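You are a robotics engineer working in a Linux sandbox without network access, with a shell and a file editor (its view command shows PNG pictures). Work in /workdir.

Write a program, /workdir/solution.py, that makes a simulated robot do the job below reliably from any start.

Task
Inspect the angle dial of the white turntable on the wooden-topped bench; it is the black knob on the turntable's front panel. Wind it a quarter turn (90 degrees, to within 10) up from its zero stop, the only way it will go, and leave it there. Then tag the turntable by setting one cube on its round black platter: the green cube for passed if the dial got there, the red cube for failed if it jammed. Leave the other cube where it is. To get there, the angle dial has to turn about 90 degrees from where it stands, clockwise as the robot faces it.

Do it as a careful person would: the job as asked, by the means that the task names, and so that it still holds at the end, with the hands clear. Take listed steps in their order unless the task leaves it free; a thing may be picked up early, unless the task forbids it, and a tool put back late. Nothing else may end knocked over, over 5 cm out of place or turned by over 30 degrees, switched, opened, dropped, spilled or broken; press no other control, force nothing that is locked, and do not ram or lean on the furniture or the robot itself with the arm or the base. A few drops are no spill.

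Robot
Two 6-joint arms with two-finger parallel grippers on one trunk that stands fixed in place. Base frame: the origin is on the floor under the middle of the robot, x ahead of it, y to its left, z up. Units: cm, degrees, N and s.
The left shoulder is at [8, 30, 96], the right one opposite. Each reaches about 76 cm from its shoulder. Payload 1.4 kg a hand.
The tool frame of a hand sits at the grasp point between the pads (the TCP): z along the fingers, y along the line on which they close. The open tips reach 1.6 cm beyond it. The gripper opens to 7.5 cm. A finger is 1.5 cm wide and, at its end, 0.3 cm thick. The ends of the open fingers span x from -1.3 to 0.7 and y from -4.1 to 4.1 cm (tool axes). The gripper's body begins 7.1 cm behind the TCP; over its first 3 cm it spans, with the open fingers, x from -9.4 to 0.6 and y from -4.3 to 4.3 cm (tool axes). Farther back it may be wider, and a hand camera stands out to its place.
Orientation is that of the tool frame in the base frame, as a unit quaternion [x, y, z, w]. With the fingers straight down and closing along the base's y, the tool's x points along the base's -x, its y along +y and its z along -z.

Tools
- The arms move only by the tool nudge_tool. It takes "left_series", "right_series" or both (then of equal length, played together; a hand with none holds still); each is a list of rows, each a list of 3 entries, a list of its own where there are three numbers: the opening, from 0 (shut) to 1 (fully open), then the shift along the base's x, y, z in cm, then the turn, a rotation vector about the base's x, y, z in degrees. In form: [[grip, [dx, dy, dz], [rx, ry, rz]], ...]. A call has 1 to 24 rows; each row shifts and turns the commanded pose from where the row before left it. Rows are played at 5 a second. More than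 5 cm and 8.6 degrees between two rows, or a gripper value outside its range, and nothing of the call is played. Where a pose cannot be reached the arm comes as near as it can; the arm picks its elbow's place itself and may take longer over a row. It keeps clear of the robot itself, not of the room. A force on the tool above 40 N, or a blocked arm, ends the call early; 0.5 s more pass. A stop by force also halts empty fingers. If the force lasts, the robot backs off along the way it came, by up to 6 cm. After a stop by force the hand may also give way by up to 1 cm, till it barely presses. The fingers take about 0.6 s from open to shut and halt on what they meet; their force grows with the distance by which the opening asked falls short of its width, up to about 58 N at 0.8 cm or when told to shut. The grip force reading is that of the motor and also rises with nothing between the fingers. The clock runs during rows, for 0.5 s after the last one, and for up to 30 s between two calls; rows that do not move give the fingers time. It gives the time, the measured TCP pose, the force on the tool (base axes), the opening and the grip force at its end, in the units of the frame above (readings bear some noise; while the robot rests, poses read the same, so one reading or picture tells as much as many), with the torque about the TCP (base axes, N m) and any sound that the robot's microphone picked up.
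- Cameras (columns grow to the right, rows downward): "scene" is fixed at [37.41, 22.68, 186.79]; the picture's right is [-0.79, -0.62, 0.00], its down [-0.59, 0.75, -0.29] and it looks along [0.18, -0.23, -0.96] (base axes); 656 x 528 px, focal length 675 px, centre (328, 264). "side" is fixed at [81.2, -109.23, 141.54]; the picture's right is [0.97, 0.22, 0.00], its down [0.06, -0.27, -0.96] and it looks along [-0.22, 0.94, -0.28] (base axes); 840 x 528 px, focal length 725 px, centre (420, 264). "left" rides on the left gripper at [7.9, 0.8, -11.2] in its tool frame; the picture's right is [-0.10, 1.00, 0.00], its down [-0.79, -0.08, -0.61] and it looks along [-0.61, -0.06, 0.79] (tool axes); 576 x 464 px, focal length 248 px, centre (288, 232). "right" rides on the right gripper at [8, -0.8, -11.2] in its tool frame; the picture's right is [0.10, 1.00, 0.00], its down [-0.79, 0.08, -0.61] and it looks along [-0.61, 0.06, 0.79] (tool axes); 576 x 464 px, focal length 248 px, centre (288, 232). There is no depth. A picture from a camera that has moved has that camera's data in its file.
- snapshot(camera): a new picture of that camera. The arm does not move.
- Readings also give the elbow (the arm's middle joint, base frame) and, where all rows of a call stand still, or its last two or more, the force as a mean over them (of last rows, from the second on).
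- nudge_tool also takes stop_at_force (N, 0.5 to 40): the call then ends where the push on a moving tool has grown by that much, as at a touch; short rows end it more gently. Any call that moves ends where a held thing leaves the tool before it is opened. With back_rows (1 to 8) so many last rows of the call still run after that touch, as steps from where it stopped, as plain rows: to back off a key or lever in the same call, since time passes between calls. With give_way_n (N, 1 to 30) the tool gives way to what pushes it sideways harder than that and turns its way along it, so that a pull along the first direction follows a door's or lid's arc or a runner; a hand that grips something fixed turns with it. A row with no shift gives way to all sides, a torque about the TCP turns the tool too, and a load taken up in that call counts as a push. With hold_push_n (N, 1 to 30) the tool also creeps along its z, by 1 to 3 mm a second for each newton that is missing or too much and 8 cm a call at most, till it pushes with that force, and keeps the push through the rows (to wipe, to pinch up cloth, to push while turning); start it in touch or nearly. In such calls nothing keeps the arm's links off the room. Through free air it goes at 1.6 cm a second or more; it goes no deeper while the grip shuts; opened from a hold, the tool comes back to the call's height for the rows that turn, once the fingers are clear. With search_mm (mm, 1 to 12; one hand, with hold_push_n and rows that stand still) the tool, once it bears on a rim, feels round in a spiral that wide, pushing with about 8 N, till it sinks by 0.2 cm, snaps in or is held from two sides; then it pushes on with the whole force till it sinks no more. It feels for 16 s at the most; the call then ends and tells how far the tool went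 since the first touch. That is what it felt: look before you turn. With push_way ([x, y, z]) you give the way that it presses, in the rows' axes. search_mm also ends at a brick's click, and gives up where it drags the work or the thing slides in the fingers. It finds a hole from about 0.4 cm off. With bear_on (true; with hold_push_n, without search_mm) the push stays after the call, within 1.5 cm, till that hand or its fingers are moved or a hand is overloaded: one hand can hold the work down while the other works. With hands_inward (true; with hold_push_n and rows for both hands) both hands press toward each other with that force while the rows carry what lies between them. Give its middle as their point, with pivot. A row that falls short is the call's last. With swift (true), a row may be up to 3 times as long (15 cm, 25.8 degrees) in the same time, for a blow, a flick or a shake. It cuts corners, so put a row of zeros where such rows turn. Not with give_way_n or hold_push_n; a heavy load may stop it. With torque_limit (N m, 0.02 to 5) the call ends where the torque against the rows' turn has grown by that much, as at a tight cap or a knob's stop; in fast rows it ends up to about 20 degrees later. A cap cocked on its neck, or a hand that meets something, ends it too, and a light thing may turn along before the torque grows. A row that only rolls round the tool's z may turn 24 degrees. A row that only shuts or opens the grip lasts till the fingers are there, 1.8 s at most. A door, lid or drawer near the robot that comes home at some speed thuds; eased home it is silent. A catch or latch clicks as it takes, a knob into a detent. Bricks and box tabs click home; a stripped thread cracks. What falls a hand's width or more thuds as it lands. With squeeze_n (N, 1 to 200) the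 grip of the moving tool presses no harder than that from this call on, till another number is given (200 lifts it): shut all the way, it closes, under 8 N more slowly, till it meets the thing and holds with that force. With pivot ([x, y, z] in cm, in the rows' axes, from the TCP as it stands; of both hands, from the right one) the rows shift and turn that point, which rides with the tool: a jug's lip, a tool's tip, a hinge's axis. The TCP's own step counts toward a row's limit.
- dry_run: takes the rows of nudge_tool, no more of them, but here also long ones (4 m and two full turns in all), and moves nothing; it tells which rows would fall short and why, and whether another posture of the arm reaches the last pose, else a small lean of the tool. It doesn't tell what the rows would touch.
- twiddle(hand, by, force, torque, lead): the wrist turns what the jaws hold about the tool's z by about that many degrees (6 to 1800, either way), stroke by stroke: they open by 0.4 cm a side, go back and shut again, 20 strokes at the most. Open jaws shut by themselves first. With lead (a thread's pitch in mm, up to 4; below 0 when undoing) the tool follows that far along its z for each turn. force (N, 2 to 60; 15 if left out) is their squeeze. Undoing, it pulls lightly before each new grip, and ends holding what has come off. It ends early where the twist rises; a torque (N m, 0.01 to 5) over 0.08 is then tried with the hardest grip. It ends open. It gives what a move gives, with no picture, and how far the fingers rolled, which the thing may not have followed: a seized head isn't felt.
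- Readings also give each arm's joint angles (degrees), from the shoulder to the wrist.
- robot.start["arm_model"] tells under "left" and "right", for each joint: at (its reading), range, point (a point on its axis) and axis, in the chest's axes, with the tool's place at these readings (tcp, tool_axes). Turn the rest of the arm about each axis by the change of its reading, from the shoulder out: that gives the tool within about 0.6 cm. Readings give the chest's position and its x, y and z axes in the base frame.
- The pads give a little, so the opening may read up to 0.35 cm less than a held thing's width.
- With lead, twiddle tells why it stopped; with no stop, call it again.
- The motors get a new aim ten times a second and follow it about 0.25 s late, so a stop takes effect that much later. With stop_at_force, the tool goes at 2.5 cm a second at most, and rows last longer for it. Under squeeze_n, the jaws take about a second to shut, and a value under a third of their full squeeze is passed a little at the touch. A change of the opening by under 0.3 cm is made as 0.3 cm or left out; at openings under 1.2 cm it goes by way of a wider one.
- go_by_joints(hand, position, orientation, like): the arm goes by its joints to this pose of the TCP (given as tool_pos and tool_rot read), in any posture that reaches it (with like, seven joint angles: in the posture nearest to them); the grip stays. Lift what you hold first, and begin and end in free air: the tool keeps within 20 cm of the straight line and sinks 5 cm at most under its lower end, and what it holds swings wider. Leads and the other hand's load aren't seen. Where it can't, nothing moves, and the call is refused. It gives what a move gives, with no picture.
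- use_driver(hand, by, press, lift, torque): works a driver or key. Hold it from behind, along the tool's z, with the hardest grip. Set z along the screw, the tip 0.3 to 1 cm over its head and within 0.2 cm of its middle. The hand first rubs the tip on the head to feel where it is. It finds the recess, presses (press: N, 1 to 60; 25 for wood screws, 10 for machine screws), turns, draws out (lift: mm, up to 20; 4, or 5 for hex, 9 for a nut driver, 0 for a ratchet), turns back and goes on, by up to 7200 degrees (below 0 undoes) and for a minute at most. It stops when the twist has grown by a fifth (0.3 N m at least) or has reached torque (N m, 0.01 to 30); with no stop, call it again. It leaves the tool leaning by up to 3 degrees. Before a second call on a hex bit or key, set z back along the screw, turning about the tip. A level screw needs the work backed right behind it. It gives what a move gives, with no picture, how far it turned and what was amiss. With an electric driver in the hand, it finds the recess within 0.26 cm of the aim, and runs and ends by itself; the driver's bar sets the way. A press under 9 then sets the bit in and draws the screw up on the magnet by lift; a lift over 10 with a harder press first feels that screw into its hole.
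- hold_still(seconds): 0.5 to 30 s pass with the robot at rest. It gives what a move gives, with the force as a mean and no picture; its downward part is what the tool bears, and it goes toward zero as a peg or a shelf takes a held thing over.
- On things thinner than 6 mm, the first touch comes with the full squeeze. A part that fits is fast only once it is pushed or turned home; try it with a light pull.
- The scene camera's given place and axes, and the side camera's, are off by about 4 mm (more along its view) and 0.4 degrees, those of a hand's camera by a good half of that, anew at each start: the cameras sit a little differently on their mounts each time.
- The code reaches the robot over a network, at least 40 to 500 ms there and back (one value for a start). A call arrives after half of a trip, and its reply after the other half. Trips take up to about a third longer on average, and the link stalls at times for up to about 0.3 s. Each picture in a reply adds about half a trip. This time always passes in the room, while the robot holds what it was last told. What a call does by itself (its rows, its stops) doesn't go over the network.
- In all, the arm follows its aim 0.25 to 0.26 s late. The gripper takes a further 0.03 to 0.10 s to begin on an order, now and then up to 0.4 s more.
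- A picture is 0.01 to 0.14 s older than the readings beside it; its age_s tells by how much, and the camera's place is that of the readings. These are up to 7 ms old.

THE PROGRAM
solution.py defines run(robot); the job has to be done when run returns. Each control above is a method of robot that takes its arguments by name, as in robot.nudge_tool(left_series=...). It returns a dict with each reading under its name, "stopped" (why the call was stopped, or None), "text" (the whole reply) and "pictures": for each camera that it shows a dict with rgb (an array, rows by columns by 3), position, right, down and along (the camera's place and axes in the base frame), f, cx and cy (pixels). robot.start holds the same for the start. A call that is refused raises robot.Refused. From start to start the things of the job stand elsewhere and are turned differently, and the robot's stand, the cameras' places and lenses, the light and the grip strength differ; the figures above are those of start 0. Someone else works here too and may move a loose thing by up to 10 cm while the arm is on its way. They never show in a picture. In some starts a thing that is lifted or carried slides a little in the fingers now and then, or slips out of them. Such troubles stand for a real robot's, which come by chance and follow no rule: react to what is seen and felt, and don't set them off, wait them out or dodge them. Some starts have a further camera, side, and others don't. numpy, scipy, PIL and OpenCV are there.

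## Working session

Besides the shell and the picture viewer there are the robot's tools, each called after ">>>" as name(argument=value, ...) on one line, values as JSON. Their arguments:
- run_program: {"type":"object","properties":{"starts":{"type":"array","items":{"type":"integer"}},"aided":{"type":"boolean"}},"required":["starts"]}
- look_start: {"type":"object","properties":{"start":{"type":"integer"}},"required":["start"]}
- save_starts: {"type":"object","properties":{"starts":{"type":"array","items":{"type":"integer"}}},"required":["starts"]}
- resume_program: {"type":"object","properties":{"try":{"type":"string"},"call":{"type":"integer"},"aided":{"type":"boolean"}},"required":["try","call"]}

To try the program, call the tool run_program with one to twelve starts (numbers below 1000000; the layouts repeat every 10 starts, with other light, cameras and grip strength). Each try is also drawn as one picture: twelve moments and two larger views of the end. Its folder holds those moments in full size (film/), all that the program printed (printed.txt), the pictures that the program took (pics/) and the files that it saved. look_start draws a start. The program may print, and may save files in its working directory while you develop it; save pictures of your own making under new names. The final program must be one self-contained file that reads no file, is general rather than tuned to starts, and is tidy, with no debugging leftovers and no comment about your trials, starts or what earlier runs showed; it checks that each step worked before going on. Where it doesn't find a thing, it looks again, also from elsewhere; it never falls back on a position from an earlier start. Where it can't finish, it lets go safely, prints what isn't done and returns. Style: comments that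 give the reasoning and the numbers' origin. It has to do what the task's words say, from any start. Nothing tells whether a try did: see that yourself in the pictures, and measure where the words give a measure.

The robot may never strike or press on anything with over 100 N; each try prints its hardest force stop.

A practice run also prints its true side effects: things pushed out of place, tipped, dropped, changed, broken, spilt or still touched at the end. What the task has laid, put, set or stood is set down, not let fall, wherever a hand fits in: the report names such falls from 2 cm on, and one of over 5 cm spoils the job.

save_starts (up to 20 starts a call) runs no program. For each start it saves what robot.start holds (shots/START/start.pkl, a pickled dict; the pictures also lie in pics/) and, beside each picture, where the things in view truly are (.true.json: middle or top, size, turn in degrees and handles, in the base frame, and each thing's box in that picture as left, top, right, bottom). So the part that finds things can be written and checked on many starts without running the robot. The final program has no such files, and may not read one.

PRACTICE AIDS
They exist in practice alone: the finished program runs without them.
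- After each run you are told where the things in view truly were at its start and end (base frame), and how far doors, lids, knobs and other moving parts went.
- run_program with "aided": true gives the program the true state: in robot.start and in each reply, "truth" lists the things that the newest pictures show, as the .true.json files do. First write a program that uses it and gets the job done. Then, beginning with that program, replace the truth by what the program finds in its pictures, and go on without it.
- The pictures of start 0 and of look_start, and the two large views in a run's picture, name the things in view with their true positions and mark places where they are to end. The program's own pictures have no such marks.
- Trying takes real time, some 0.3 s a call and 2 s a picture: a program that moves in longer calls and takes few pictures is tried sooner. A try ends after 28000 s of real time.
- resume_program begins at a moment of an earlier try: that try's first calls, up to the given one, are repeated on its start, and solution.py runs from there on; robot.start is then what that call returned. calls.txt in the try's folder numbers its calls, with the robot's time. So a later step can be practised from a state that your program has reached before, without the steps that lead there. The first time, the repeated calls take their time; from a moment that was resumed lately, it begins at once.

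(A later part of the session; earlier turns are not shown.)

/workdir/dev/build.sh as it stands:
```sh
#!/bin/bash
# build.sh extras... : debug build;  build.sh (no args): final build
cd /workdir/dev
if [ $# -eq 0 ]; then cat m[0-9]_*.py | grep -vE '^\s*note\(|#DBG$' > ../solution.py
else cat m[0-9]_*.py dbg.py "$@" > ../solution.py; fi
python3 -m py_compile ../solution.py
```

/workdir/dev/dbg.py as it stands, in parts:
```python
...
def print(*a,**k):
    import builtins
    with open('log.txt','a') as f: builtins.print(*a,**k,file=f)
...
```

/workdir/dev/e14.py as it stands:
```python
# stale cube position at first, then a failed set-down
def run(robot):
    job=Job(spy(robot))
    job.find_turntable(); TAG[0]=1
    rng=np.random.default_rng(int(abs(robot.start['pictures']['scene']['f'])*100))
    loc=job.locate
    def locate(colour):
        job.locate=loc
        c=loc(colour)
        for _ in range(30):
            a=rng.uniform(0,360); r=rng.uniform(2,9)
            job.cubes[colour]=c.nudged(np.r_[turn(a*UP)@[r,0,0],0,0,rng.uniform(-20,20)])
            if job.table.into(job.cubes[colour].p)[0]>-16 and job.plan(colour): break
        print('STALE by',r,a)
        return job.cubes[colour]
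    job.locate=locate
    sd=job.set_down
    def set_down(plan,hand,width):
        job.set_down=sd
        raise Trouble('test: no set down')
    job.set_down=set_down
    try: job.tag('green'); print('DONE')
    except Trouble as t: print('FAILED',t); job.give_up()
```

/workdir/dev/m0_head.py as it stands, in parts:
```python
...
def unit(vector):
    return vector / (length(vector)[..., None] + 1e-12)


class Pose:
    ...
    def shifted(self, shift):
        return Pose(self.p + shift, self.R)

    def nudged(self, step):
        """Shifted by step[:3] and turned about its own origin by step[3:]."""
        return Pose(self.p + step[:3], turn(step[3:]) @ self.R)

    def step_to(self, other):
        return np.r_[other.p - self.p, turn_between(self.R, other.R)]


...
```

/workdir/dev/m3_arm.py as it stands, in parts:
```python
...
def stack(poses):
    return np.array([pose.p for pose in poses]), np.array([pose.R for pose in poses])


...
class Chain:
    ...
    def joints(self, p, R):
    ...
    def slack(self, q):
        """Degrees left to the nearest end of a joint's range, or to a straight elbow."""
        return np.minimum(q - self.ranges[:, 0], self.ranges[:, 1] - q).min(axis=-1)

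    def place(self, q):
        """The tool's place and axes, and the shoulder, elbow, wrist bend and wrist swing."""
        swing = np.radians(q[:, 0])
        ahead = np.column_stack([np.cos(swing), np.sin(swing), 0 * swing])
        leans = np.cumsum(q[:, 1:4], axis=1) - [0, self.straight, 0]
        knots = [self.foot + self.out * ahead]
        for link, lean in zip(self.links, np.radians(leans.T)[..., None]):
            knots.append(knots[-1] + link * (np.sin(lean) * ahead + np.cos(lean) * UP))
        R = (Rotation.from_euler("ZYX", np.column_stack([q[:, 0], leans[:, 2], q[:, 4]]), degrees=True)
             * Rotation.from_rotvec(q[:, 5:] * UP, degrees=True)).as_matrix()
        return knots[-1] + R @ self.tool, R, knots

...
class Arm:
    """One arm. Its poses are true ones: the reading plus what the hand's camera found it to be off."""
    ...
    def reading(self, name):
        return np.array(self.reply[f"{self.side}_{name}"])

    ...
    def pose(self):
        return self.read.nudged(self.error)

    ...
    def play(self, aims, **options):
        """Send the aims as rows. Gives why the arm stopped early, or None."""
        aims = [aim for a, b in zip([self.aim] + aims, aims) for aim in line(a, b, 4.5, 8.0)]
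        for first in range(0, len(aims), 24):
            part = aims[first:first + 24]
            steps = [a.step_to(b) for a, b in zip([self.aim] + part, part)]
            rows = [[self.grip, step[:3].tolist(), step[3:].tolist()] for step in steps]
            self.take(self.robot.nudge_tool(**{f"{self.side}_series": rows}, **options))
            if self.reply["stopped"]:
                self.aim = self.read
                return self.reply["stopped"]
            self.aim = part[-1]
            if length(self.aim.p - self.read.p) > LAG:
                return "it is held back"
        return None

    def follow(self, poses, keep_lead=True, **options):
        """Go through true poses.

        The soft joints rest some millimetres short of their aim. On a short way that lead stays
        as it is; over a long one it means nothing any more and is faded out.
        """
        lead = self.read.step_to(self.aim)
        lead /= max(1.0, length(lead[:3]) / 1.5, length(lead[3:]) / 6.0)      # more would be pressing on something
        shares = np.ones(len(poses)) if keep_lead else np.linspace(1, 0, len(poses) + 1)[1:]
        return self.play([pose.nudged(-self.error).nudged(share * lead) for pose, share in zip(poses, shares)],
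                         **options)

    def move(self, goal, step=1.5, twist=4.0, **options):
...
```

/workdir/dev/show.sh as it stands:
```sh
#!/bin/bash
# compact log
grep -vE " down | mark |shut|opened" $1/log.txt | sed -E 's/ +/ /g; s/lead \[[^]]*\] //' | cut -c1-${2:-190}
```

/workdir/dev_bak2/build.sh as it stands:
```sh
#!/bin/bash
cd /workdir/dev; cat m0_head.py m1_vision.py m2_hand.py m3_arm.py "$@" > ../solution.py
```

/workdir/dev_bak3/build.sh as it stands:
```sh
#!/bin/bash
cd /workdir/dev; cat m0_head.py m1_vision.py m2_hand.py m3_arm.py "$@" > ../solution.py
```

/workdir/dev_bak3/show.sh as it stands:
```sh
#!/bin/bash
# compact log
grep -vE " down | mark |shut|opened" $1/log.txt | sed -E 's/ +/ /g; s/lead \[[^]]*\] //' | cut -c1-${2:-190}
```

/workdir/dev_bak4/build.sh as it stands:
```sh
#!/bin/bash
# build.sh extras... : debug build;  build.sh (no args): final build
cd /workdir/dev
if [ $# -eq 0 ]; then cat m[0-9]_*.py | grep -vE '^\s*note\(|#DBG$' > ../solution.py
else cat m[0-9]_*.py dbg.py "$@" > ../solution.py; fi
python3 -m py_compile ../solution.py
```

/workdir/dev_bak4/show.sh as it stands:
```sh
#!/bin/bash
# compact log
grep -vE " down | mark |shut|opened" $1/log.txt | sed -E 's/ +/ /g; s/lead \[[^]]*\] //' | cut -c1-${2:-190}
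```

```bash
cd /workdir; for s in 16 1006 1029; do echo == $s; dev/show.sh runs/033_start$s 150 | grep -E "dial|lookout|plan|Starting|released|stands|Not done|survey|not seen" | tail -14; done
```

```text
== 16
The dial jammed at 119 degrees.
 survey ['green'] {'green': (array([ -9.85, -22.09, 2.5 ]), -20)} 2
 survey ['green'] {'green': (array([ -9.85, -22.09, 2.5 ]), -20)} 2
 116.9 r lookout [-12.75 -37.99 2.5 ] p [ 34.77 -25.97 115.86] err [-1.03 -0.93 0.81 3.16 -0.79 -0.49] F [2. 0.4 4.2] w 7.49 0.1 ([64.8, -26.1, 92.5],
 survey ['green'] {'green': (array([ -9.85, -22.09, 2.5 ]), -20), 'red': (array([-12.75, -37.99, 2.5 ]), 1)} 10
plan right cost 7.4 cube [-12.75 -37.99 2.5 ] yaw 1 pitch 16>16>16 w 7.5 shift [2. 0.] place [-3.61 -1.15 11.5 ] slack [49, 39, 43]
 survey ['green'] {'green': (array([ -9.85, -22.09, 2.5 ]), -20), 'red': (array([-12.75, -37.99, 2.5 ]), 1)} 10
 129.6 r cube not seen p [ 58.59 -43.24 94.93] err [-1.33 -1.55 0.78 1.78 -1.06 0.24] F [-6.5 1.3 1.5] w 7.49 0.1 ([62.0, -41.9, 92.5], -180.0, 0)
 survey ['green'] {'green': (array([ -9.86, -22.09, 2.5 ]), -20), 'red': (array([-12.75, -37.99, 2.5 ]), 1)} 10
 131.6 r cube not seen p [ 60.36 -43.29 92.67] err [-1.33 -1.55 0.78 1.78 -1.06 0.24] F [-4.8 1.1 1.5] w 7.49 0.1 ([62.0, -41.9, 92.5], -180.0, 0)
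 survey ['green'] {'green': (array([ -9.85, -22.08, 2.5 ]), -20), 'red': (array([-12.75, -37.99, 2.5 ]), 1)} 10
 157.0 r released p [ 70.84 -6.11 102.12] err [-1.33 -1.55 0.78 1.78 -1.06 0.24] F [-2.8 -1.8 -1.7] w 7.46 0.1 ([72.5, -4.4, 100.8], -171.0, 0)
 survey ['green', 'red'] {'green': (array([ -9.86, -22.09, 2.5 ]), -20), 'red': (array([-2.33, -0.42, 10.8 ]), 9)} 10
The red cube stands on the platter.
== 1006
The dial jammed at 119 degrees.
 survey ['green'] {'green': (array([ -9.95, -21.98, 2.5 ]), -20)} 4
 survey ['green'] {'green': (array([ -9.94, -21.98, 2.5 ]), -20)} 4
 135.7 r lookout [-12.79 -37.77 2.5 ] p [ 36.41 -24.05 115.81] err [ 0.64 0.57 0.74 3.24 -1.1 -0.26] F [-3.2 -1.4 -5.9] w 7.49 0.1 ([64.8, -26.1, 92.5
 survey ['green'] {'green': (array([ -9.95, -21.98, 2.5 ]), -20), 'red': (array([-12.79, -37.77, 2.5 ]), 1)} 6
plan right cost 8.8 cube [-12.79 -37.77 2.5 ] yaw 1 pitch 16>16>16 w 7.5 shift [2. 0.] place [-4.06 -1.36 11.5 ] slack [51, 27, 33]
 survey ['green'] {'green': (array([ -9.94, -21.99, 2.5 ]), -20), 'red': (array([-12.79, -37.77, 2.5 ]), 1)} 6
 149.2 r cube not seen p [ 59.87 -41.42 94.51] err [ 0.36 0.18 0.98 1.96 -2.39 1.69] F [-4.6 0.4 0.4] w 7.49 0.1 ([62.0, -41.9, 92.5], -180.0, 0)
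 survey ['green'] {'green': (array([ -9.95, -21.98, 2.5 ]), -20), 'red': (array([-12.79, -37.77, 2.5 ]), 1)} 6
 151.7 r cube not seen p [ 62.23 -41.39 93.25] err [ 0.36 0.18 0.98 1.96 -2.39 1.69] F [-6.8 1.5 2.1] w 7.49 0.0 ([62.0, -41.9, 92.5], -180.0, 0)
 survey ['green'] {'green': (array([ -9.96, -21.98, 2.5 ]), -20), 'red': (array([-12.79, -37.77, 2.5 ]), 1)} 6
 180.4 r released p [ 72.33 -4.62 102.19] err [ 0.36 0.18 0.98 1.96 -2.39 1.69] F [-3.7 -1.5 -1.5] w 7.46 0.0 ([72.1, -4.6, 100.8], -172.0, 0)
 survey ['green', 'red'] {'green': (array([ -9.94, -21.99, 2.5 ]), -20), 'red': (array([-2.71, -0.62, 10.8 ]), 8)} 6
The red cube stands on the platter.
== 1029
 survey ['green'] {'green': (array([-10.57, -23.35, 2.5 ]), 53)} 2
The dial jammed at 120 degrees.
 survey ['green'] {'green': (array([-10.58, -23.35, 2.5 ]), 53)} 2
 survey ['green'] {'green': (array([-10.57, -23.35, 2.5 ]), 53)} 2
 156.4 r lookout [-12.79 -34.46 2.5 ] p [ 35.48 -20.14 116.43] err [ 1.06 -0.13 1.39 -0.2 1.34 -2.93] F [0. 0. 0.1] w 7.5 0.0 ([62.0, -28.5, 92.5], -1
 survey ['green'] {'green': (array([-10.58, -23.35, 2.5 ]), 53), 'red': (array([-12.79, -34.46, 2.5 ]), 0)} 6
plan right cost 22.6 cube [-12.79 -34.46 2.5 ] yaw 1 pitch 12>12>12 w 7.5 shift [2. 0.] place [-6.01 -3.18 11.5 ] slack [43, 24, 30]
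 survey ['green'] {'green': (array([-10.58, -23.34, 2.5 ]), 53), 'red': (array([-12.79, -34.46, 2.5 ]), 0)} 6
 173.8 r cube not seen p [ 61.82 -28.26 94.57] err [ 0.79 0.51 0.99 2.33 0.46 -1.8 ] F [-3.9 -0.3 1. ] w 7.5 0.0 ([62.0, -28.5, 92.5], -180.0, 0)
 survey ['green'] {'green': (array([-10.58, -23.35, 2.5 ]), 53), 'red': (array([-12.79, -34.46, 2.5 ]), 0)} 6
 203.5 r released p [ 70.25 3.17 103.32] err [ 0.79 0.51 0.99 2.33 0.46 -1.8 ] F [4.7 1.6 0.4] w 7.45 0.2 ([70.2, 3.3, 100.8], -153.0, 0)
 survey ['green', 'red'] {'green': (array([-10.58, -23.35, 2.5 ]), 53), 'red': (array([-4.65, -2.71, 10.8 ]), 27)} 6
The red cube stands on the platter.
```

View /workdir/runs/033_start16/film.png

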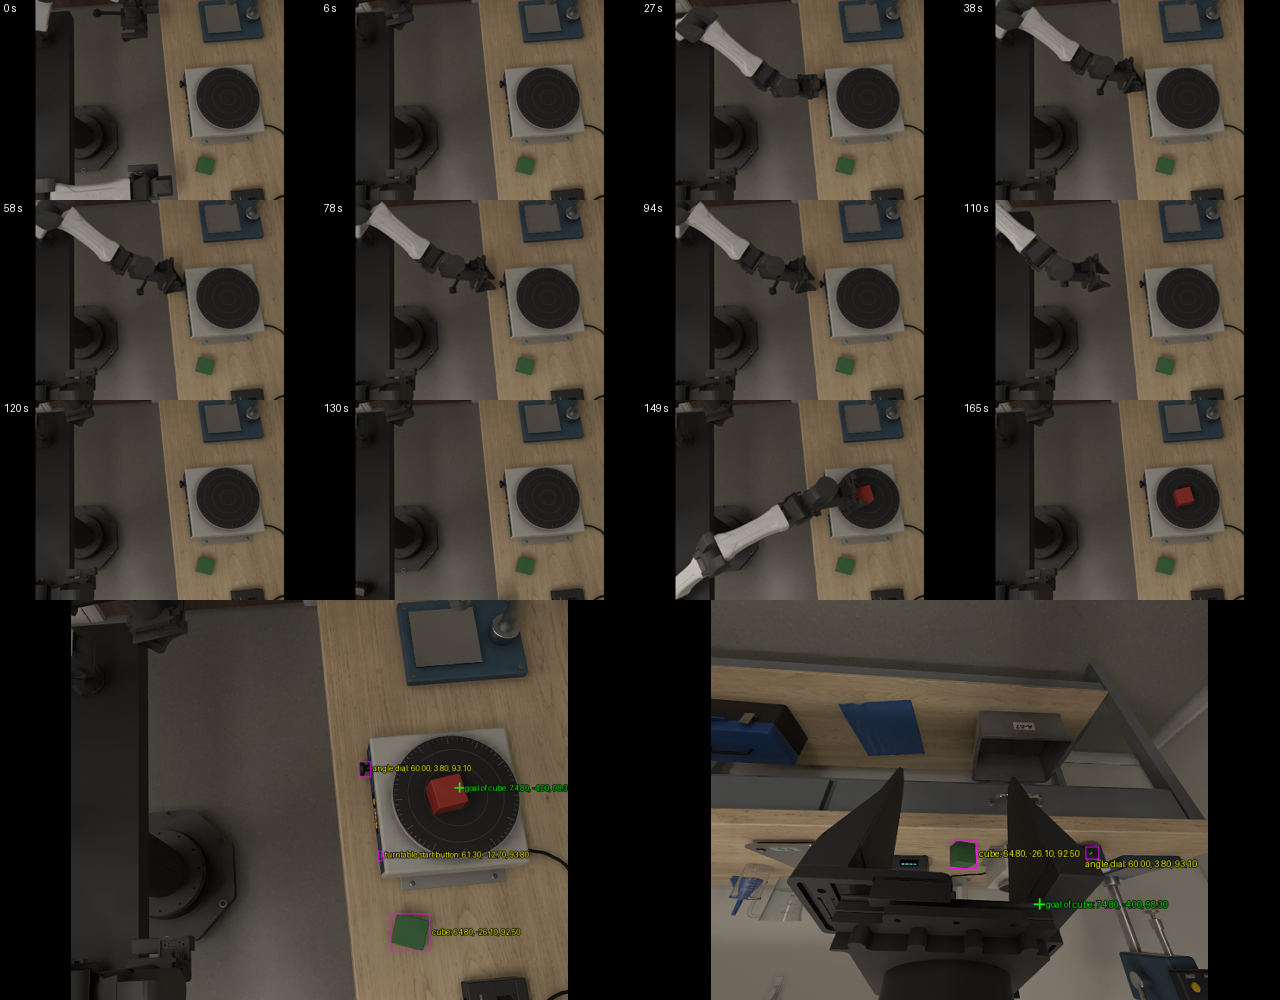

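```bash
cd /workdir; dev/build.sh e14.py
```

```text
(no output)
```

>>> run_program(starts=[1024,1034,1037], aided=true)

```text
start 1024: the program ran to its end; ended at 29 s after 14 calls; force stops 0; side effects: none; picture: runs/034_start1024/film.png
truly, at the start (base frame, cm): angle dial middle [50.0, 8.8, 93.1], turned to -0.0 degrees (shut 0.0, open 120.0); cube middle [56.4, -20.2, 92.5], turned 128.0 degrees; turntable top top [64.8, 1.0, 98.3], turned -180.0 degrees; cube middle [52.0, -27.7, 92.5], turned -180.0 degrees; battery pack middle [52.8, -37.7, 94.0], turned -87.0 degrees; turntable start button middle [51.3, -7.7, 93.8], slid to -0.0 (shut 0.0, open 0.2); battery charger middle [67.8, -35.0, 92.1], turned -90.0 degrees; force probe middle [69.2, 35.0, 113.0], slid to -0.0 (shut 0.0, open 10.0); turntable platter middle [64.8, 1.0, 97.8], turned to 0.0 degrees (shut 0.0, open 360.0); force gauge switch middle [62.8, 37.2, 119.6], turned to -18.0 degrees (shut -18.0, open 18.0); zero button middle [63.8, 32.9, 119.9], slid to -0.0 (shut 0.0, open 0.2); left instrument bench drawer middle [64.4, -7.1, 77.7], slid to 0.0 (shut 0.0, open 41.5)
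truly, at the end (base frame, cm): angle dial middle [50.0, 8.8, 93.1], turned to -0.0 degrees (shut 0.0, open 120.0); cube middle [56.4, -20.2, 92.5], turned 128.0 degrees; turntable top top [64.8, 1.0, 98.3], turned -180.0 degrees; cube middle [52.0, -27.7, 92.5], turned -180.0 degrees; battery pack middle [52.8, -37.7, 94.0], turned -87.0 degrees; turntable start button middle [51.3, -7.7, 93.8], slid to -0.0 (shut 0.0, open 0.2); battery charger middle [67.8, -35.0, 92.1], turned -90.0 degrees; force gauge switch middle [62.8, 37.2, 119.6], turned to -18.0 degrees (shut -18.0, open 18.0); zero button middle [63.8, 32.9, 119.9], slid to -0.0 (shut 0.0, open 0.2)
truly, parts that move: angle dial turns from 0 (shut) to 120 (open) degrees: -0 at the start, -0 to -0 on the way, -0 at the end; turntable start button slides from 0 (shut) to 2 (open) mm: -0 at the start, -0 to -0 on the way, -0 at the end; force probe slides from 0 (shut) to 100 (open) mm: -0 at the start, -0 to -0 on the way, -0 at the end; turntable platter turns from 0 (shut) to 360 (open) degrees: 0 at the start, 0 to 0 on the way, 0 at the end; force gauge switch turns from -18 (shut) to 18 (open) degrees: -18 at the start, -18 to -18 on the way, -18 at the end; zero button slides from 0 (shut) to 2 (open) mm: -0 at the start, -0 to -0 on the way, -0 at the end; left instrument bench drawer slides from 0 (shut) to 415 (open) mm: 0 at the start, 0 to 0 on the way, 0 at the end

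start 1034: the program ran to its end; ended at 156 s after 84 calls; force stops 0; side effects: none; picture: runs/034_start1034/film.png
truly, at the start (base frame, cm): angle dial middle [50.0, 8.8, 93.1], turned to -0.0 degrees (shut 0.0, open 120.0); cube middle [56.4, -20.2, 92.5], turned 128.0 degrees; turntable top top [64.8, 1.0, 98.3], turned -180.0 degrees; cube middle [52.0, -27.7, 92.5], turned -180.0 degrees; battery pack middle [52.8, -37.7, 94.0], turned -87.0 degrees; turntable start button middle [51.3, -7.7, 93.8], slid to -0.0 (shut 0.0, open 0.2); battery charger middle [67.8, -35.0, 92.1], turned -90.0 degrees; force probe middle [69.2, 35.0, 113.0], slid to -0.0 (shut 0.0, open 10.0); turntable platter middle [64.8, 1.0, 97.8], turned to 0.0 degrees (shut 0.0, open 360.0); force gauge switch middle [62.8, 37.2, 119.6], turned to -18.0 degrees (shut -18.0, open 18.0); zero button middle [63.8, 32.9, 119.9], slid to -0.0 (shut 0.0, open 0.2); left instrument bench drawer middle [64.4, -7.1, 77.7], slid to 0.0 (shut 0.0, open 41.5); kitchen scale tare button middle [54.4, -67.8, 91.9], slid to -0.0 (shut 0.0, open 0.2)
truly, at the end (base frame, cm): angle dial middle [50.0, 8.8, 93.1], turned to -0.0 degrees (shut 0.0, open 120.0); cube middle [63.6, -0.3, 100.8], turned 120.0 degrees; turntable top top [64.8, 1.0, 98.3], turned 180.0 degrees; cube middle [52.0, -27.7, 92.5], turned -180.0 degrees; battery pack middle [52.8, -37.7, 94.0], turned -87.0 degrees; turntable start button middle [51.3, -7.7, 93.8], slid to -0.0 (shut 0.0, open 0.2); force gauge switch middle [62.8, 37.2, 119.6], turned to -18.0 degrees (shut -18.0, open 18.0); battery charger middle [67.8, -35.0, 92.1], turned -90.0 degrees; zero button middle [63.8, 32.9, 119.9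], slid to -0.0 (shut 0.0, open 0.2)
truly, parts that move: angle dial turns from 0 (shut) to 120 (open) degrees: -0 at the start, -0 to -0 on the way, -0 at the end; turntable start button slides from 0 (shut) to 2 (open) mm: -0 at the start, -0 to -0 on the way, -0 at the end; force probe slides from 0 (shut) to 100 (open) mm: -0 at the start, -0 to -0 on the way, -0 at the end; turntable platter turns from 0 (shut) to 360 (open) degrees: 0 at the start, 0 to 0 on the way, -0 at the end; force gauge switch turns from -18 (shut) to 18 (open) degrees: -18 at the start, -18 to -18 on the way, -18 at the end; zero button slides from 0 (shut) to 2 (open) mm: -0 at the start, -0 to -0 on the way, -0 at the end; left instrument bench drawer slides from 0 (shut) to 415 (open) mm: 0 at the start, 0 to 0 on the way, 0 at the end; kitchen scale tare button slides from 0 (shut) to 2 (open) mm: -0 at the start, -0 to -0 on the way, -0 at the end

start 1037: the program ran to its end; ended at 28 s after 13 calls; force stops 0; side effects: none; picture: runs/034_start1037/film.png
truly, at the start (base frame, cm): angle dial middle [50.0, 13.8, 93.1], turned to -0.0 degrees (shut 0.0, open 120.0); cube middle [52.6, -16.3, 92.5], turned -102.0 degrees; turntable top top [64.8, 6.0, 98.3], turned -180.0 degrees; cube middle [48.2, -26.0, 92.5], turned -180.0 degrees; battery pack middle [49.0, -36.0, 94.0], turned -87.0 degrees; turntable start button middle [51.3, -2.7, 93.8], slid to -0.0 (shut 0.0, open 0.2); turntable platter middle [64.8, 6.0, 97.8], turned to 0.0 degrees (shut 0.0, open 360.0); battery charger middle [67.8, -30.0, 92.1], turned -90.0 degrees; force probe middle [69.2, 40.0, 113.0], slid to -0.0 (shut 0.0, open 10.0); force gauge switch middle [62.8,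 42.2, 119.6], turned to -18.0 degrees (shut -18.0, open 18.0); kitchen scale middle [62.8, -57.0, 90.9], turned -88.0 degrees; left instrument bench drawer middle [64.4, -2.1, 77.7], slid to 0.0 (shut 0.0, open 41.5)
truly, at the end (base frame, cm): angle dial middle [50.0, 13.8, 93.1], turned to -0.0 degrees (shut 0.0, open 120.0); cube middle [52.6, -16.3, 92.5], turned -102.0 degrees; turntable top top [64.8, 6.0, 98.3], turned -180.0 degrees; cube middle [48.2, -26.0, 92.5], turned -180.0 degrees; battery pack middle [49.0, -36.0, 94.0], turned -87.0 degrees; turntable start button middle [51.3, -2.7, 93.8], slid to -0.0 (shut 0.0, open 0.2); battery charger middle [67.8, -30.0, 92.1], turned -90.0 degrees; force gauge switch middle [62.8, 42.2, 119.6], turned to -18.0 degrees (shut -18.0, open 18.0)
truly, parts that move: angle dial turns from 0 (shut) to 120 (open) degrees: -0 at the start, -0 to -0 on the way, -0 at the end; turntable start button slides from 0 (shut) to 2 (open) mm: -0 at the start, -0 to -0 on the way, -0 at the end; turntable platter turns from 0 (shut) to 360 (open) degrees: 0 at the start, 0 to 0 on the way, 0 at the end; force probe slides from 0 (shut) to 100 (open) mm: -0 at the start, -0 to -0 on the way, -0 at the end; force gauge switch turns from -18 (shut) to 18 (open) degrees: -18 at the start, -18 to -18 on the way, -18 at the end; left instrument bench drawer slides from 0 (shut) to 415 (open) mm: 0 at the start, 0 to 0 on the way, 0 at the end
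```

```bash
cd /workdir; for s in 1024 1034 1037; do echo $s; grep -E "STALE|Starting|not set|DONE|FAILED" runs/034_start$s/log.txt | cut -c1-150; done; dev/build.sh; cmp solution.py final_v1.py && echo same
```

```text
1024
STALE by 4.835724859979505 334.29516103363284
Starting over with the cube, as the cube seems to have been moved.
FAILED the right arm was stopped on its way: it is held back
1034
STALE by 3.605262418162292 220.83634993823176
Starting over with the cube, as a cube has been moved.
Starting over with the cube, as test: no set down.
DONE
1037
STALE by 6.198216372030846 50.260499575008446
Starting over with the cube, as a cube has been moved.
FAILED the right arm was stopped on its way: it is held back
same
```

```bash
cd /workdir; cat > dev/e15.py <<'E'
_play=Arm.play
def play(self,aims,**o):
    a0=self.aim; r=_play(self,aims,**o)
    ql=self.chain.joints(*stack(aims))
    print('   play',self.side,len(aims),r,'aim',self.aim.p,'read',self.read.p,'lag',self.read.step_to(self.aim),'q',self.reading('joint angles'),'F',self.reading('ft_force'),'minslack',self.chain.slack(ql).min().round())
    if r: 
        print(self.reply['text'][:700]); print(ql.round()); print(np.array([a.p for a in aims]))
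    return r
Arm.play=play
E
dev/build.sh e14.py e15.py
```

```text
(no output)
```

>>> run_program(starts=[1037], aided=true)

```text
start 1037: the program ran to its end; ended at 27 s after 13 calls; force stops 0; side effects: none; picture: runs/035_start1037/film.png
truly, at the start (base frame, cm): angle dial middle [50.0, 13.8, 93.1], turned to -0.0 degrees (shut 0.0, open 120.0); cube middle [52.6, -16.3, 92.5], turned -102.0 degrees; turntable top top [64.8, 6.0, 98.3], turned -180.0 degrees; cube middle [48.2, -26.0, 92.5], turned -180.0 degrees; battery pack middle [49.0, -36.0, 94.0], turned -87.0 degrees; turntable start button middle [51.3, -2.7, 93.8], slid to -0.0 (shut 0.0, open 0.2); turntable platter middle [64.8, 6.0, 97.8], turned to 0.0 degrees (shut 0.0, open 360.0); battery charger middle [67.8, -30.0, 92.1], turned -90.0 degrees; force probe middle [69.2, 40.0, 113.0], slid to -0.0 (shut 0.0, open 10.0); force gauge switch middle [62.8, 42.2, 119.6], turned to -18.0 degrees (shut -18.0, open 18.0); kitchen scale middle [62.8, -57.0, 90.9], turned -88.0 degrees; left instrument bench drawer middle [64.4, -2.1, 77.7], slid to 0.0 (shut 0.0, open 41.5)
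truly, at the end (base frame, cm): angle dial middle [50.0, 13.8, 93.1], turned to -0.0 degrees (shut 0.0, open 120.0); cube middle [52.6, -16.3, 92.5], turned -102.0 degrees; turntable top top [64.8, 6.0, 98.3], turned -180.0 degrees; cube middle [48.2, -26.0, 92.5], turned -180.0 degrees; battery pack middle [49.0, -36.0, 94.0], turned -87.0 degrees; turntable start button middle [51.3, -2.7, 93.8], slid to -0.0 (shut 0.0, open 0.2); battery charger middle [67.8, -30.0, 92.1], turned -90.0 degrees; force gauge switch middle [62.8, 42.2, 119.6], turned to -18.0 degrees (shut -18.0, open 18.0)
truly, parts that move: angle dial turns from 0 (shut) to 120 (open) degrees: -0 at the start, -0 to -0 on the way, -0 at the end; turntable start button slides from 0 (shut) to 2 (open) mm: -0 at the start, -0 to -0 on the way, -0 at the end; turntable platter turns from 0 (shut) to 360 (open) degrees: 0 at the start, 0 to 0 on the way, 0 at the end; force probe slides from 0 (shut) to 100 (open) mm: -0 at the start, -0 to -0 on the way, -0 at the end; force gauge switch turns from -18 (shut) to 18 (open) degrees: -18 at the start, -18 to -18 on the way, -18 at the end; left instrument bench drawer slides from 0 (shut) to 415 (open) mm: 0 at the start, 0 to 0 on the way, 0 at the end
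```

```bash
cd /workdir; sed -E 's/ +/ /g' runs/035_start1037/log.txt | cut -c1-260 | tail -n +5 | head -90
```

```text
 survey ['green', 'red'] {'green': (array([-12.64, -22.03, 2.5 ]), -12), 'red': (array([-17.26, -31.74, 2.5 ]), 0)} 6
plan right cost 68.6 cube [ -8.56 -17.36 2.5 ] yaw 59 pitch 52>45>28 w 7.5 shift [-2. -4.] place [-3.29 -1.91 11.5 ] slack [17, 28, 39]
STALE by 6.198216372030846 50.260499575008446
plan right cost 68.6 cube [ -8.56 -17.36 2.5 ] yaw 59 pitch 52>45>28 w 7.5 shift [-2. -4.] place [-3.29 -1.91 11.5 ] slack [17, 28, 39]
 play right 14 None aim [ 55.06 -14.46 102.69] read [ 54.99 -14.61 103.02] lag [ 0.07 0.15 -0.33 0.11 0.35 0.6 ] q [ 11.9 42.1 0. 38.8 70.9 63.1 -40.7] F [-12.9 -2.8 -6.2] minslack 17.0
 14.6 r standoff p [ 54.99 -14.61 103.02] err [0. 0. 0. 0. 0. 0.] lead [ 0.07 0.15 -0.33 0.11 0.35 0.6 ] F [-12.9 -2.8 -6.2] w 7.5 0.1 ([52.6, -16.3, 92.5], -102.0, 0)
 true [([52.6, -16.3, 92.5], -102.0, 0), ([48.2, -26.0, 92.5], -180.0, 0)]
 survey ['green'] {'green': (array([-12.66, -22.03, 2.5 ]), -11), 'red': (array([-17.26, -31.74, 2.5 ]), 0)} 8
Starting over with the cube, as a cube has been moved.
 play right 1 None aim [ 55.06 -14.46 102.69] read [ 55. -14.61 103.05] lag [ 0.06 0.15 -0.36 -0.04 0.39 0.58] q [ 11.9 42.1 0. 38.8 70.9 63.1 -40.7] F [-7.7 -1.9 -3.7] minslack 17.0
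 play right 10 it is held back aim [ 53.42 -17.13 112.18] read [ 55.27 -15.18 105.07] lag [-1.85 -1.95 7.11 -0.01 0.79 0.21] q [ 11.1 51.9 0. 15.2 84.8 62.6 -41.9] F [-1.5 0.6 -1. ] minslack -22.0
t: 17.6
left_tool_pos: [24.57, 29.97, 100.24]
left_tool_rot: [-0.002, 0.989, 0.001, 0.15]
left_ft_force: [2.2, 0.4, 1.7]
left_ft_torque: [0.02, -0.06, -0.01]
left_gripper_width: 7.5
left_finger_force: 0.0
left_joint angles: [0.2, -25.0, 0.0, 118.3, 69.4, 90.2, 0.3]
left_elbow: [-3.1, 29.99, 119.91]
right_tool_pos: [55.27, -15.18, 105.07]
right_tool_rot: [-0.472, 0.818, 0.159, 0.288]
right_ft_force: [-1.5, 0.6, -1.0]
right_ft_torque: [0.05, -0.3, -0.07]
right_gripper_width: 7.5
right_finger_force: 0.1
right_joint angles: [11.1, 51.9, 0.0, 15.2, 84.8, 62.6, -41.9]
right_elbow: [28.3, -25.61, 112.3]
right hand out of reach, approached as far as the arm can: row 4 (row 4: joint 4 at its end (1 i
[[ 12. 44. 34. 75. -27. -41.]
 [ 11. 46. 27. 79. -27. -42.]
 [ 11. 52. 14. 87. -28. -42.]
 [ 11. 51. 12. 90. -28. -42.]
 [ 11. 50. 9. 94. -28. -43.]
 [ 10. 49. 7. 97. -28. -43.]
 [ 10. 48. 5. 100. -28. -43.]
 [ 10. 47. 3. 104. -28. -43.]
 [ 9. 46. 0. 107. -28. -44.]
 [ 9. 45. -2. 110. -29. -44.]]
[[ 54.9 -14.73 103.64]
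 [ 54.73 -15. 104.59]
 [ 54.57 -15.26 105.54]
 [ 54.41 -15.53 106.49]
 [ 54.24 -15.79 107.44]
 [ 54.08 -16.06 108.39]
 [ 53.91 -16.33 109.34]
 [ 53.75 -16.59 110.29]
 [ 53.59 -16.86 111.24]
 [ 53.42 -17.13 112.18]]
 play right 15 it is held back aim [ 24.45 -30. 100.39] read [ 25.43 -28.16 93.93] lag [-0.98 -1.84 6.46 0.01 -0.43 -0.81] q [ 5.5 -22.9 0. 131.4 54.9 91.3 4.5] F [3.6 1.9 2.5] minslack -4.0
t: 21.5
left_tool_pos: [24.55, 29.98, 100.21]
left_tool_rot: [-0.002, 0.989, 0.001, 0.15]
left_ft_force: [2.4, 0.2, 1.3]
left_ft_torque: [-0.01, -0.05, 0.03]
left_gripper_width: 7.5
left_finger_force: 0.2
left_joint angles: [0.2, -25.0, 0.0, 118.4, 69.5, 90.2, 0.3]
left_elbow: [-3.2, 29.99, 119.89]
right_tool_pos: [25.43, -28.16, 93.93]
right_tool_rot: [-0.007, 0.989, 0.001, 0.144]
right_ft_force: [3.6, 1.9, 2.5]
right_ft_torque: [0.01, 0.09, 0.01]
right_gripper_width: 7.5
right_finger_force: 0.1
right_joint angles: [5.5, -22.9, 0.0, 131.4, 54.9, 91.3, 4.5]
right_elbow: [-2.19, -30.8, 120.31]
right joints allow a turn about the tool's z of: [120.0, -130.0]
chest position: [0.01, 0.0, 96.01]

[[ 10. 50. 11. 91. -27. -41.]
 [ 10. 49. 12. 92. -25. -39.]
 [ 9. 43. 21. 90. -23. -35.]
 [ 8. 34. 36. 86. -20. -31.]
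 [ 7. 26. 46. 83. -18. -27.]
 [ 6. 20. 56. 81. -16. -24.]
 [ 5. 13. 65. 80. -13. -21.]
 [ 4. 7. 73. 78. -11. -18.]
 [ 3. 1. 81. 77. -9. -14.]
 [ 3. -4. 89. 75. -7. -11.]
 [ 2. -10. 96. 74. -6. -9.]
 [ 1. -15. 104. 73. -4. -6.]
 [ 1. -20. 111. 71. -2. -3.]
 [ 0. -23. 116. 71. -1. -1.]
 [ 0. -25. 118. 70. 0. 0.]]
[[ 54.42 -16.1 106.83]
 [ 53.34 -17.2 107.54]
 [ 51.4 -18.85 108.44]
 [ 49.16 -20.44 109.04]
 [ 46.75 -21.9 109.31]
```

```bash
cd /workdir; sed -i "s/print(self.reply\['text'\]\[:700\]); print(ql.round()); print(np.array(\[a.p for a in aims\]))/print('TEXT',self.reply['text'][640:]); print({k:v for k,v in self.reply.items() if k not in ('text','pictures','truth') and not k.startswith(('left_','right_','chest'))})/" dev/e15.py; dev/build.sh e14.py e15.py
```

```text
(no output)
```

>>> run_program(starts=[1037], aided=true)

```text
start 1037: the program ran to its end; ended at 27 s after 13 calls; force stops 0; side effects: none; picture: runs/036_start1037/film.png
truly, at the start (base frame, cm): angle dial middle [50.0, 13.8, 93.1], turned to -0.0 degrees (shut 0.0, open 120.0); cube middle [52.6, -16.3, 92.5], turned -102.0 degrees; turntable top top [64.8, 6.0, 98.3], turned -180.0 degrees; cube middle [48.2, -26.0, 92.5], turned -180.0 degrees; battery pack middle [49.0, -36.0, 94.0], turned -87.0 degrees; turntable start button middle [51.3, -2.7, 93.8], slid to -0.0 (shut 0.0, open 0.2); turntable platter middle [64.8, 6.0, 97.8], turned to 0.0 degrees (shut 0.0, open 360.0); battery charger middle [67.8, -30.0, 92.1], turned -90.0 degrees; force probe middle [69.2, 40.0, 113.0], slid to -0.0 (shut 0.0, open 10.0); force gauge switch middle [62.8, 42.2, 119.6], turned to -18.0 degrees (shut -18.0, open 18.0); kitchen scale middle [62.8, -57.0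, 90.9], turned -88.0 degrees; left instrument bench drawer middle [64.4, -2.1, 77.7], slid to 0.0 (shut 0.0, open 41.5)
truly, at the end (base frame, cm): angle dial middle [50.0, 13.8, 93.1], turned to -0.0 degrees (shut 0.0, open 120.0); cube middle [52.6, -16.3, 92.5], turned -102.0 degrees; turntable top top [64.8, 6.0, 98.3], turned -180.0 degrees; cube middle [48.2, -26.0, 92.5], turned -180.0 degrees; battery pack middle [49.0, -36.0, 94.0], turned -87.0 degrees; turntable start button middle [51.3, -2.7, 93.8], slid to -0.0 (shut 0.0, open 0.2); battery charger middle [67.8, -30.0, 92.1], turned -90.0 degrees; force gauge switch middle [62.8, 42.2, 119.6], turned to -18.0 degrees (shut -18.0, open 18.0)
truly, parts that move: angle dial turns from 0 (shut) to 120 (open) degrees: -0 at the start, -0 to -0 on the way, -0 at the end; turntable start button slides from 0 (shut) to 2 (open) mm: -0 at the start, -0 to -0 on the way, -0 at the end; turntable platter turns from 0 (shut) to 360 (open) degrees: 0 at the start, 0 to 0 on the way, 0 at the end; force probe slides from 0 (shut) to 100 (open) mm: -0 at the start, -0 to -0 on the way, -0 at the end; force gauge switch turns from -18 (shut) to 18 (open) degrees: -18 at the start, -18 to -18 on the way, -18 at the end; left instrument bench drawer slides from 0 (shut) to 415 (open) mm: 0 at the start, 0 to 0 on the way, 0 at the end
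```

```bash
cd /workdir; grep -A9 -m1 TEXT runs/036_start1037/log.txt | cut -c1-900
```

```text
TEXT d as far as the arm can: row 4 (row 4: joint 4 at its end (1 is at the shoulder); short by 0.9 cm and 0.0 degrees)
right joints allow a turn about the tool's z of: [0.0, -70.0]
chest position: [0.01, 0.0, 96.01]
chest axes: [[1.0, 0.0, 0.0], [0.0, 1.0, 0.0], [0.0, 0.0, 1.0]]
{'stopped': None, 't': 17.4, 'right hand out of reach, approached as far as the arm can': 'row 4 (row 4: joint 4 at its end (1 is at the shoulder); short by 0.9 cm and 0.0 degrees)', "right joints allow a turn about the tool's z of": [0.0, -70.0]}
   play right 15 it is held back aim [ 24.45 -30.   100.39] read [ 25.47 -28.18  94.  ] lag [-1.02 -1.82  6.39 -0.24 -0.32 -0.73] q [  5.3 -22.8   0.  131.3  55.   91.2   4.5] F [ 4.1 -0.7  2. ] minslack -3.0
TEXT l's z of: [120.0, -130.0]
chest position: [0.01, 0.0, 96.01]
chest axes: [[1.0, 0.0, 0.0], [0.0, 1.0, 0.0], [0.0, 0.0, 1.0]]
{'stopped': None, 't': 21.4, "right joints allow a turn about the tool's z of": [120.0, -130.0]}
```

```bash
cd /workdir; python3 - <<'E'
p='dev/m3_arm.py'
s=open(p).read()
s=s.replace('''    def place(self, q):
''','''    def within_reach(self, pose):
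        """The pose, drawn toward the shoulder as far as it takes to keep the elbow bent by 10 degrees."""
        shifts = np.arange(0, 6, 0.1)[:, None] * unit((self.foot - pose.p) * [1, 1, 0])
        q = self.joints(pose.p + shifts, np.tile(pose.R, (len(shifts), 1, 1)))
        return pose.shifted(shifts[np.argmax(q[:, 2] > self.straight + 10)])

    def place(self, q):
''')
s=s.replace('''            if self.reply["stopped"]:
                self.aim = self.read
                return self.reply["stopped"]
''','''            # A row that is out of reach ends the call too, though that does not count as a stop.
            if self.reply["stopped"] or "out of reach" in self.reply["text"]:
                self.aim = self.read
                return self.reply["stopped"] or "a joint is at its end"
''')
s=s.replace('''        return self.play([pose.nudged(-self.error).nudged(share * lead) for pose, share in zip(poses, shares)],
                         **options)
''','''        aims = [pose.nudged(-self.error).nudged(share * lead) for pose, share in zip(poses, shares)]
        return self.play([self.chain.within_reach(aim) for aim in aims], **options)
''')
open(p,'w').write(s)
E
cat > dev/e15.py <<'E'
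_play=Arm.play
def play(self,aims,**o):
    r=_play(self,aims,**o)
    ql=self.chain.joints(*stack(aims)); sl=self.chain.slack(ql).min()
    if r or sl<13: print('   PLAY',self.side,len(aims),r and r[:60],'aim',self.aim.p,'lag',self.read.step_to(self.aim)[:3],'minslack',sl.round(),[v for k,v in self.reply.items() if 'reach' in k])
    return r
Arm.play=play
E
dev/build.sh e14.py e15.py
```

```text
(no output)
```

>>> run_program(starts=[1037,1024,1030,1035], aided=true)

```text
start 1037: the program ran to its end; ended at 127 s after 79 calls; force stops 0; side effects: none; picture: runs/037_start1037/film.png
truly, at the start (base frame, cm): angle dial middle [50.0, 13.8, 93.1], turned to -0.0 degrees (shut 0.0, open 120.0); cube middle [52.6, -16.3, 92.5], turned -102.0 degrees; turntable top top [64.8, 6.0, 98.3], turned -180.0 degrees; cube middle [48.2, -26.0, 92.5], turned -180.0 degrees; battery pack middle [49.0, -36.0, 94.0], turned -87.0 degrees; turntable start button middle [51.3, -2.7, 93.8], slid to -0.0 (shut 0.0, open 0.2); turntable platter middle [64.8, 6.0, 97.8], turned to 0.0 degrees (shut 0.0, open 360.0); battery charger middle [67.8, -30.0, 92.1], turned -90.0 degrees; force probe middle [69.2, 40.0, 113.0], slid to -0.0 (shut 0.0, open 10.0); force gauge switch middle [62.8, 42.2, 119.6], turned to -18.0 degrees (shut -18.0, open 18.0); kitchen scale middle [62.8, -57.0, 90.9], turned -88.0 degrees; left instrument bench drawer middle [64.4, -2.1, 77.7], slid to 0.0 (shut 0.0, open 41.5)
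truly, at the end (base frame, cm): angle dial middle [50.0, 13.8, 93.1], turned to -0.0 degrees (shut 0.0, open 120.0); cube middle [64.1, 6.0, 100.8], turned -100.0 degrees; turntable top top [64.8, 6.0, 98.3], turned 180.0 degrees; cube middle [48.2, -26.0, 92.5], turned -180.0 degrees; battery pack middle [49.0, -36.0, 94.0], turned -87.0 degrees; turntable start button middle [51.3, -2.7, 93.8], slid to -0.0 (shut 0.0, open 0.2); force gauge switch middle [62.8, 42.2, 119.6], turned to -18.0 degrees (shut -18.0, open 18.0)
truly, parts that move: angle dial turns from 0 (shut) to 120 (open) degrees: -0 at the start, -0 to -0 on the way, -0 at the end; turntable start button slides from 0 (shut) to 2 (open) mm: -0 at the start, -0 to -0 on the way, -0 at the end; turntable platter turns from 0 (shut) to 360 (open) degrees: 0 at the start, 0 to 0 on the way, -0 at the end; force probe slides from 0 (shut) to 100 (open) mm: -0 at the start, -0 to -0 on the way, -0 at the end; force gauge switch turns from -18 (shut) to 18 (open) degrees: -18 at the start, -18 to -18 on the way, -18 at the end; left instrument bench drawer slides from 0 (shut) to 415 (open) mm: 0 at the start, 0 to 0 on the way, 0 at the end; press lever turns from 0 (shut) to 90 (open) degrees: -0 at the start, -0 to -0 on the way, -0 at the end

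start 1024: the program ran to its end; ended at 126 s after 85 calls; force stops 0; side effects: none; picture: runs/037_start1024/film.png
truly, at the start (base frame, cm): angle dial middle [50.0, 8.8, 93.1], turned to -0.0 degrees (shut 0.0, open 120.0); cube middle [56.4, -20.2, 92.5], turned 128.0 degrees; turntable top top [64.8, 1.0, 98.3], turned -180.0 degrees; cube middle [52.0, -27.7, 92.5], turned -180.0 degrees; battery pack middle [52.8, -37.7, 94.0], turned -87.0 degrees; turntable start button middle [51.3, -7.7, 93.8], slid to -0.0 (shut 0.0, open 0.2); battery charger middle [67.8, -35.0, 92.1], turned -90.0 degrees; force probe middle [69.2, 35.0, 113.0], slid to -0.0 (shut 0.0, open 10.0); turntable platter middle [64.8, 1.0, 97.8], turned to 0.0 degrees (shut 0.0, open 360.0); force gauge switch middle [62.8, 37.2, 119.6], turned to -18.0 degrees (shut -18.0, open 18.0); zero button middle [63.8, 32.9, 119.9], slid to -0.0 (shut 0.0, open 0.2); left instrument bench drawer middle [64.4, -7.1, 77.7], slid to 0.0 (shut 0.0, open 41.5)
truly, at the end (base frame, cm): angle dial middle [50.0, 8.8, 93.1], turned to -0.0 degrees (shut 0.0, open 120.0); cube middle [63.9, -0.1, 100.8], turned 107.0 degrees; turntable top top [64.8, 1.0, 98.3], turned 180.0 degrees; cube middle [52.0, -27.7, 92.5], turned -180.0 degrees; battery pack middle [52.8, -37.7, 94.0], turned -87.0 degrees; turntable start button middle [51.3, -7.7, 93.8], slid to -0.0 (shut 0.0, open 0.2); battery charger middle [67.8, -35.0, 92.1], turned -90.0 degrees; force gauge switch middle [62.8, 37.2, 119.6], turned to -18.0 degrees (shut -18.0, open 18.0); zero button middle [63.8, 32.9, 119.9], slid to -0.0 (shut 0.0, open 0.2)
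truly, parts that move: angle dial turns from 0 (shut) to 120 (open) degrees: -0 at the start, -0 to -0 on the way, -0 at the end; turntable start button slides from 0 (shut) to 2 (open) mm: -0 at the start, -0 to -0 on the way, -0 at the end; force probe slides from 0 (shut) to 100 (open) mm: -0 at the start, -0 to -0 on the way, -0 at the end; turntable platter turns from 0 (shut) to 360 (open) degrees: 0 at the start, 0 to 0 on the way, -0 at the end; force gauge switch turns from -18 (shut) to 18 (open) degrees: -18 at the start, -18 to -18 on the way, -18 at the end; zero button slides from 0 (shut) to 2 (open) mm: -0 at the start, -0 to -0 on the way, -0 at the end; left instrument bench drawer slides from 0 (shut) to 415 (open) mm: 0 at the start, 0 to 0 on the way, 0 at the end; press lever turns from 0 (shut) to 90 (open) degrees: -0 at the start, -0 to -0 on the way, -0 at the end

start 1030: the program ran to its end; ended at 129 s after 94 calls; force stops 0; side effects: none; picture: runs/037_start1030/film.png
truly, at the start (base frame, cm): angle dial middle [60.0, 13.8, 93.1], turned to -0.0 degrees (shut 0.0, open 120.0); cube middle [62.0, -11.1, 92.5], turned 20.0 degrees; turntable top top [74.8, 6.0, 98.3], turned -180.0 degrees; cube middle [58.8, -26.0, 92.5], turned -180.0 degrees; battery pack middle [59.6, -36.0, 94.0], turned -87.0 degrees; turntable start button middle [61.3, -2.7, 93.8], slid to -0.0 (shut 0.0, open 0.2); battery charger middle [77.8, -30.0, 92.1], turned -90.0 degrees; kitchen scale tare button middle [64.4, -62.8, 91.9], slid to -0.0 (shut 0.0, open 0.2); kitchen scale middle [72.8, -57.0, 90.9], turned -88.0 degrees; turntable platter middle [74.8, 6.0, 97.8], turned to 0.0 degrees (shut 0.0, open 360.0)
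truly, at the end (base frame, cm): angle dial middle [60.0, 13.8, 93.1], turned to -0.0 degrees (shut 0.0, open 120.0); cube middle [69.5, 3.9, 100.8], turned 16.0 degrees; turntable top top [74.8, 6.0, 98.3], turned -180.0 degrees; cube middle [58.8, -26.0, 92.5], turned -180.0 degrees; battery pack middle [59.6, -36.0, 94.0], turned -87.0 degrees
truly, parts that move: angle dial turns from 0 (shut) to 120 (open) degrees: -0 at the start, -0 to -0 on the way, -0 at the end; turntable start button slides from 0 (shut) to 2 (open) mm: -0 at the start, -0 to -0 on the way, -0 at the end; kitchen scale tare button slides from 0 (shut) to 2 (open) mm: -0 at the start, -0 to -0 on the way, -0 at the end; turntable platter turns from 0 (shut) to 360 (open) degrees: 0 at the start, 0 to 0 on the way, 0 at the end; left instrument bench drawer slides from 0 (shut) to 415 (open) mm: 0 at the start, 0 to 0 on the way, 0 at the end; zero button slides from 0 (shut) to 2 (open) mm: -0 at the start, -0 to -0 on the way, -0 at the end; press lever turns from 0 (shut) to 90 (open) degrees: -0 at the start, -0 to -0 on the way, -0 at the end; force probe slides from 0 (shut) to 100 (open) mm: -0 at the start, -0 to -0 on the way, -0 at the end

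start 1035: the program ran to its end; ended at 140 s after 80 calls; force stops 0; side effects: none; picture: runs/037_start1035/film.png
truly, at the start (base frame, cm): angle dial middle [48.6, -29.1, 93.1], turned to -0.0 degrees (shut 0.0, open 120.0); cube middle [34.2, -54.0, 92.5], turned -82.0 degrees; turntable top top [53.6, -45.1, 98.3], turned 135.0 degrees; turntable start button middle [37.9, -41.7, 93.8], slid to -0.0 (shut 0.0, open 0.2); left instrument bench drawer middle [47.6, -50.6, 77.7], slid to 0.0 (shut 0.0, open 41.5); cube middle [19.4, -56.2, 92.5], turned 135.0 degrees; turntable platter middle [53.6, -45.1, 97.8], turned to 0.0 degrees (shut 0.0, open 360.0); battery pack middle [12.9, -63.9, 94.0], turned -132.0 degrees; battery charger middle [30.3, -72.7, 92.1], turned -135.0 degrees
truly, at the end (base frame, cm): angle dial middle [48.6, -29.1, 93.1], turned to -0.0 degrees (shut 0.0, open 120.0); cube middle [53.6, -45.3, 100.8], turned -107.0 degrees; turntable top top [53.6, -45.1, 98.3], turned 135.0 degrees; turntable start button middle [37.9, -41.7, 93.8], slid to -0.0 (shut 0.0, open 0.2); cube middle [19.4, -56.2, 92.5], turned 135.0 degrees; turntable platter middle [53.6, -45.1, 97.8], turned to -0.0 degrees (shut 0.0, open 360.0); battery pack middle [12.9, -63.9, 94.0], turned -132.0 degrees; left instrument bench drawer middle [47.6, -50.6, 77.7], slid to 0.0 (shut 0.0, open 41.5); battery charger middle [30.3, -72.7, 92.1], turned -135.0 degrees
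truly, parts that move: angle dial turns from 0 (shut) to 120 (open) degrees: -0 at the start, -0 to -0 on the way, -0 at the end; turntable start button slides from 0 (shut) to 2 (open) mm: -0 at the start, -0 to -0 on the way, -0 at the end; left instrument bench drawer slides from 0 (shut) to 415 (open) mm: 0 at the start, 0 to 0 on the way, 0 at the end; turntable platter turns from 0 (shut) to 360 (open) degrees: 0 at the start, 0 to 0 on the way, -0 at the end; zero button slides from 0 (shut) to 2 (open) mm: -0 at the start, -0 to -0 on the way, -0 at the end; press lever turns from 0 (shut) to 90 (open) degrees: -0 at the start, -0 to -0 on the way, -0 at the end; force probe slides from 0 (shut) to 100 (open) mm: -0 at the start, -0 to -0 on the way, -0 at the end; force gauge switch turns from -18 (shut) to 18 (open) degrees: -18 at the start, -18 to -18 on the way, -18 at the end
```

```bash
cd /workdir; for s in 1037 1024 1030 1035; do echo == $s; grep -E "STALE|Starting|not set|DONE|FAILED|PLAY" runs/037_start$s/log.txt | sed -E 's/ +/ /g' | cut -c1-220; done
```

```text
== 1037
STALE by 6.198216372030846 50.260499575008446
Starting over with the cube, as a cube has been moved.
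 PLAY right 10 a joint is at its end aim [ 49.95 -17.73 111.02] lag [0. 0. 0.] minslack -6.0 ['row 10 (row 10: joint 4 at its end (1 is at the shoulder); short by 1.5 cm and 0.0 degrees)']
 PLAY right 14 None aim [ 24.45 -30. 100.39] lag [ 1.05 0.05 -0.21] minslack 3.0 []
Starting over with the cube, as test: no set down.
DONE
== 1024
STALE by 4.835724859979505 334.29516103363284
Starting over with the cube, as the cube seems to have been moved.
 PLAY right 10 None aim [ 51.3 -19.37 112.72] lag [-0.39 -0. 0.56] minslack 2.0 []
 PLAY right 13 None aim [ 24.46 -29.99 100.38] lag [ 0.04 0.08 -0.07] minslack 3.0 []
Starting over with the cube, as test: no set down.
DONE
== 1030
STALE by 6.213975212121328 272.0989641848852
Starting over with the cube, as a cube has been moved.
Starting over with the cube, as test: no set down.
 PLAY right 13 stopped in row 10 (right hand): the held thing left the tool aim [ 64.16 -15.27 99.94] lag [0. 0. 0.] minslack 59.0 []
Starting over with the cube, as the arm did not get through its move: stopped in row 10 (right hand): the held thing left the tool; the commanded pose is now the measured one.
DONE
== 1035
STALE by 6.213975212121328 272.0989641848852
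Starting over with the cube, as a cube has been moved.
Starting over with the cube, as test: no set down.
DONE
```

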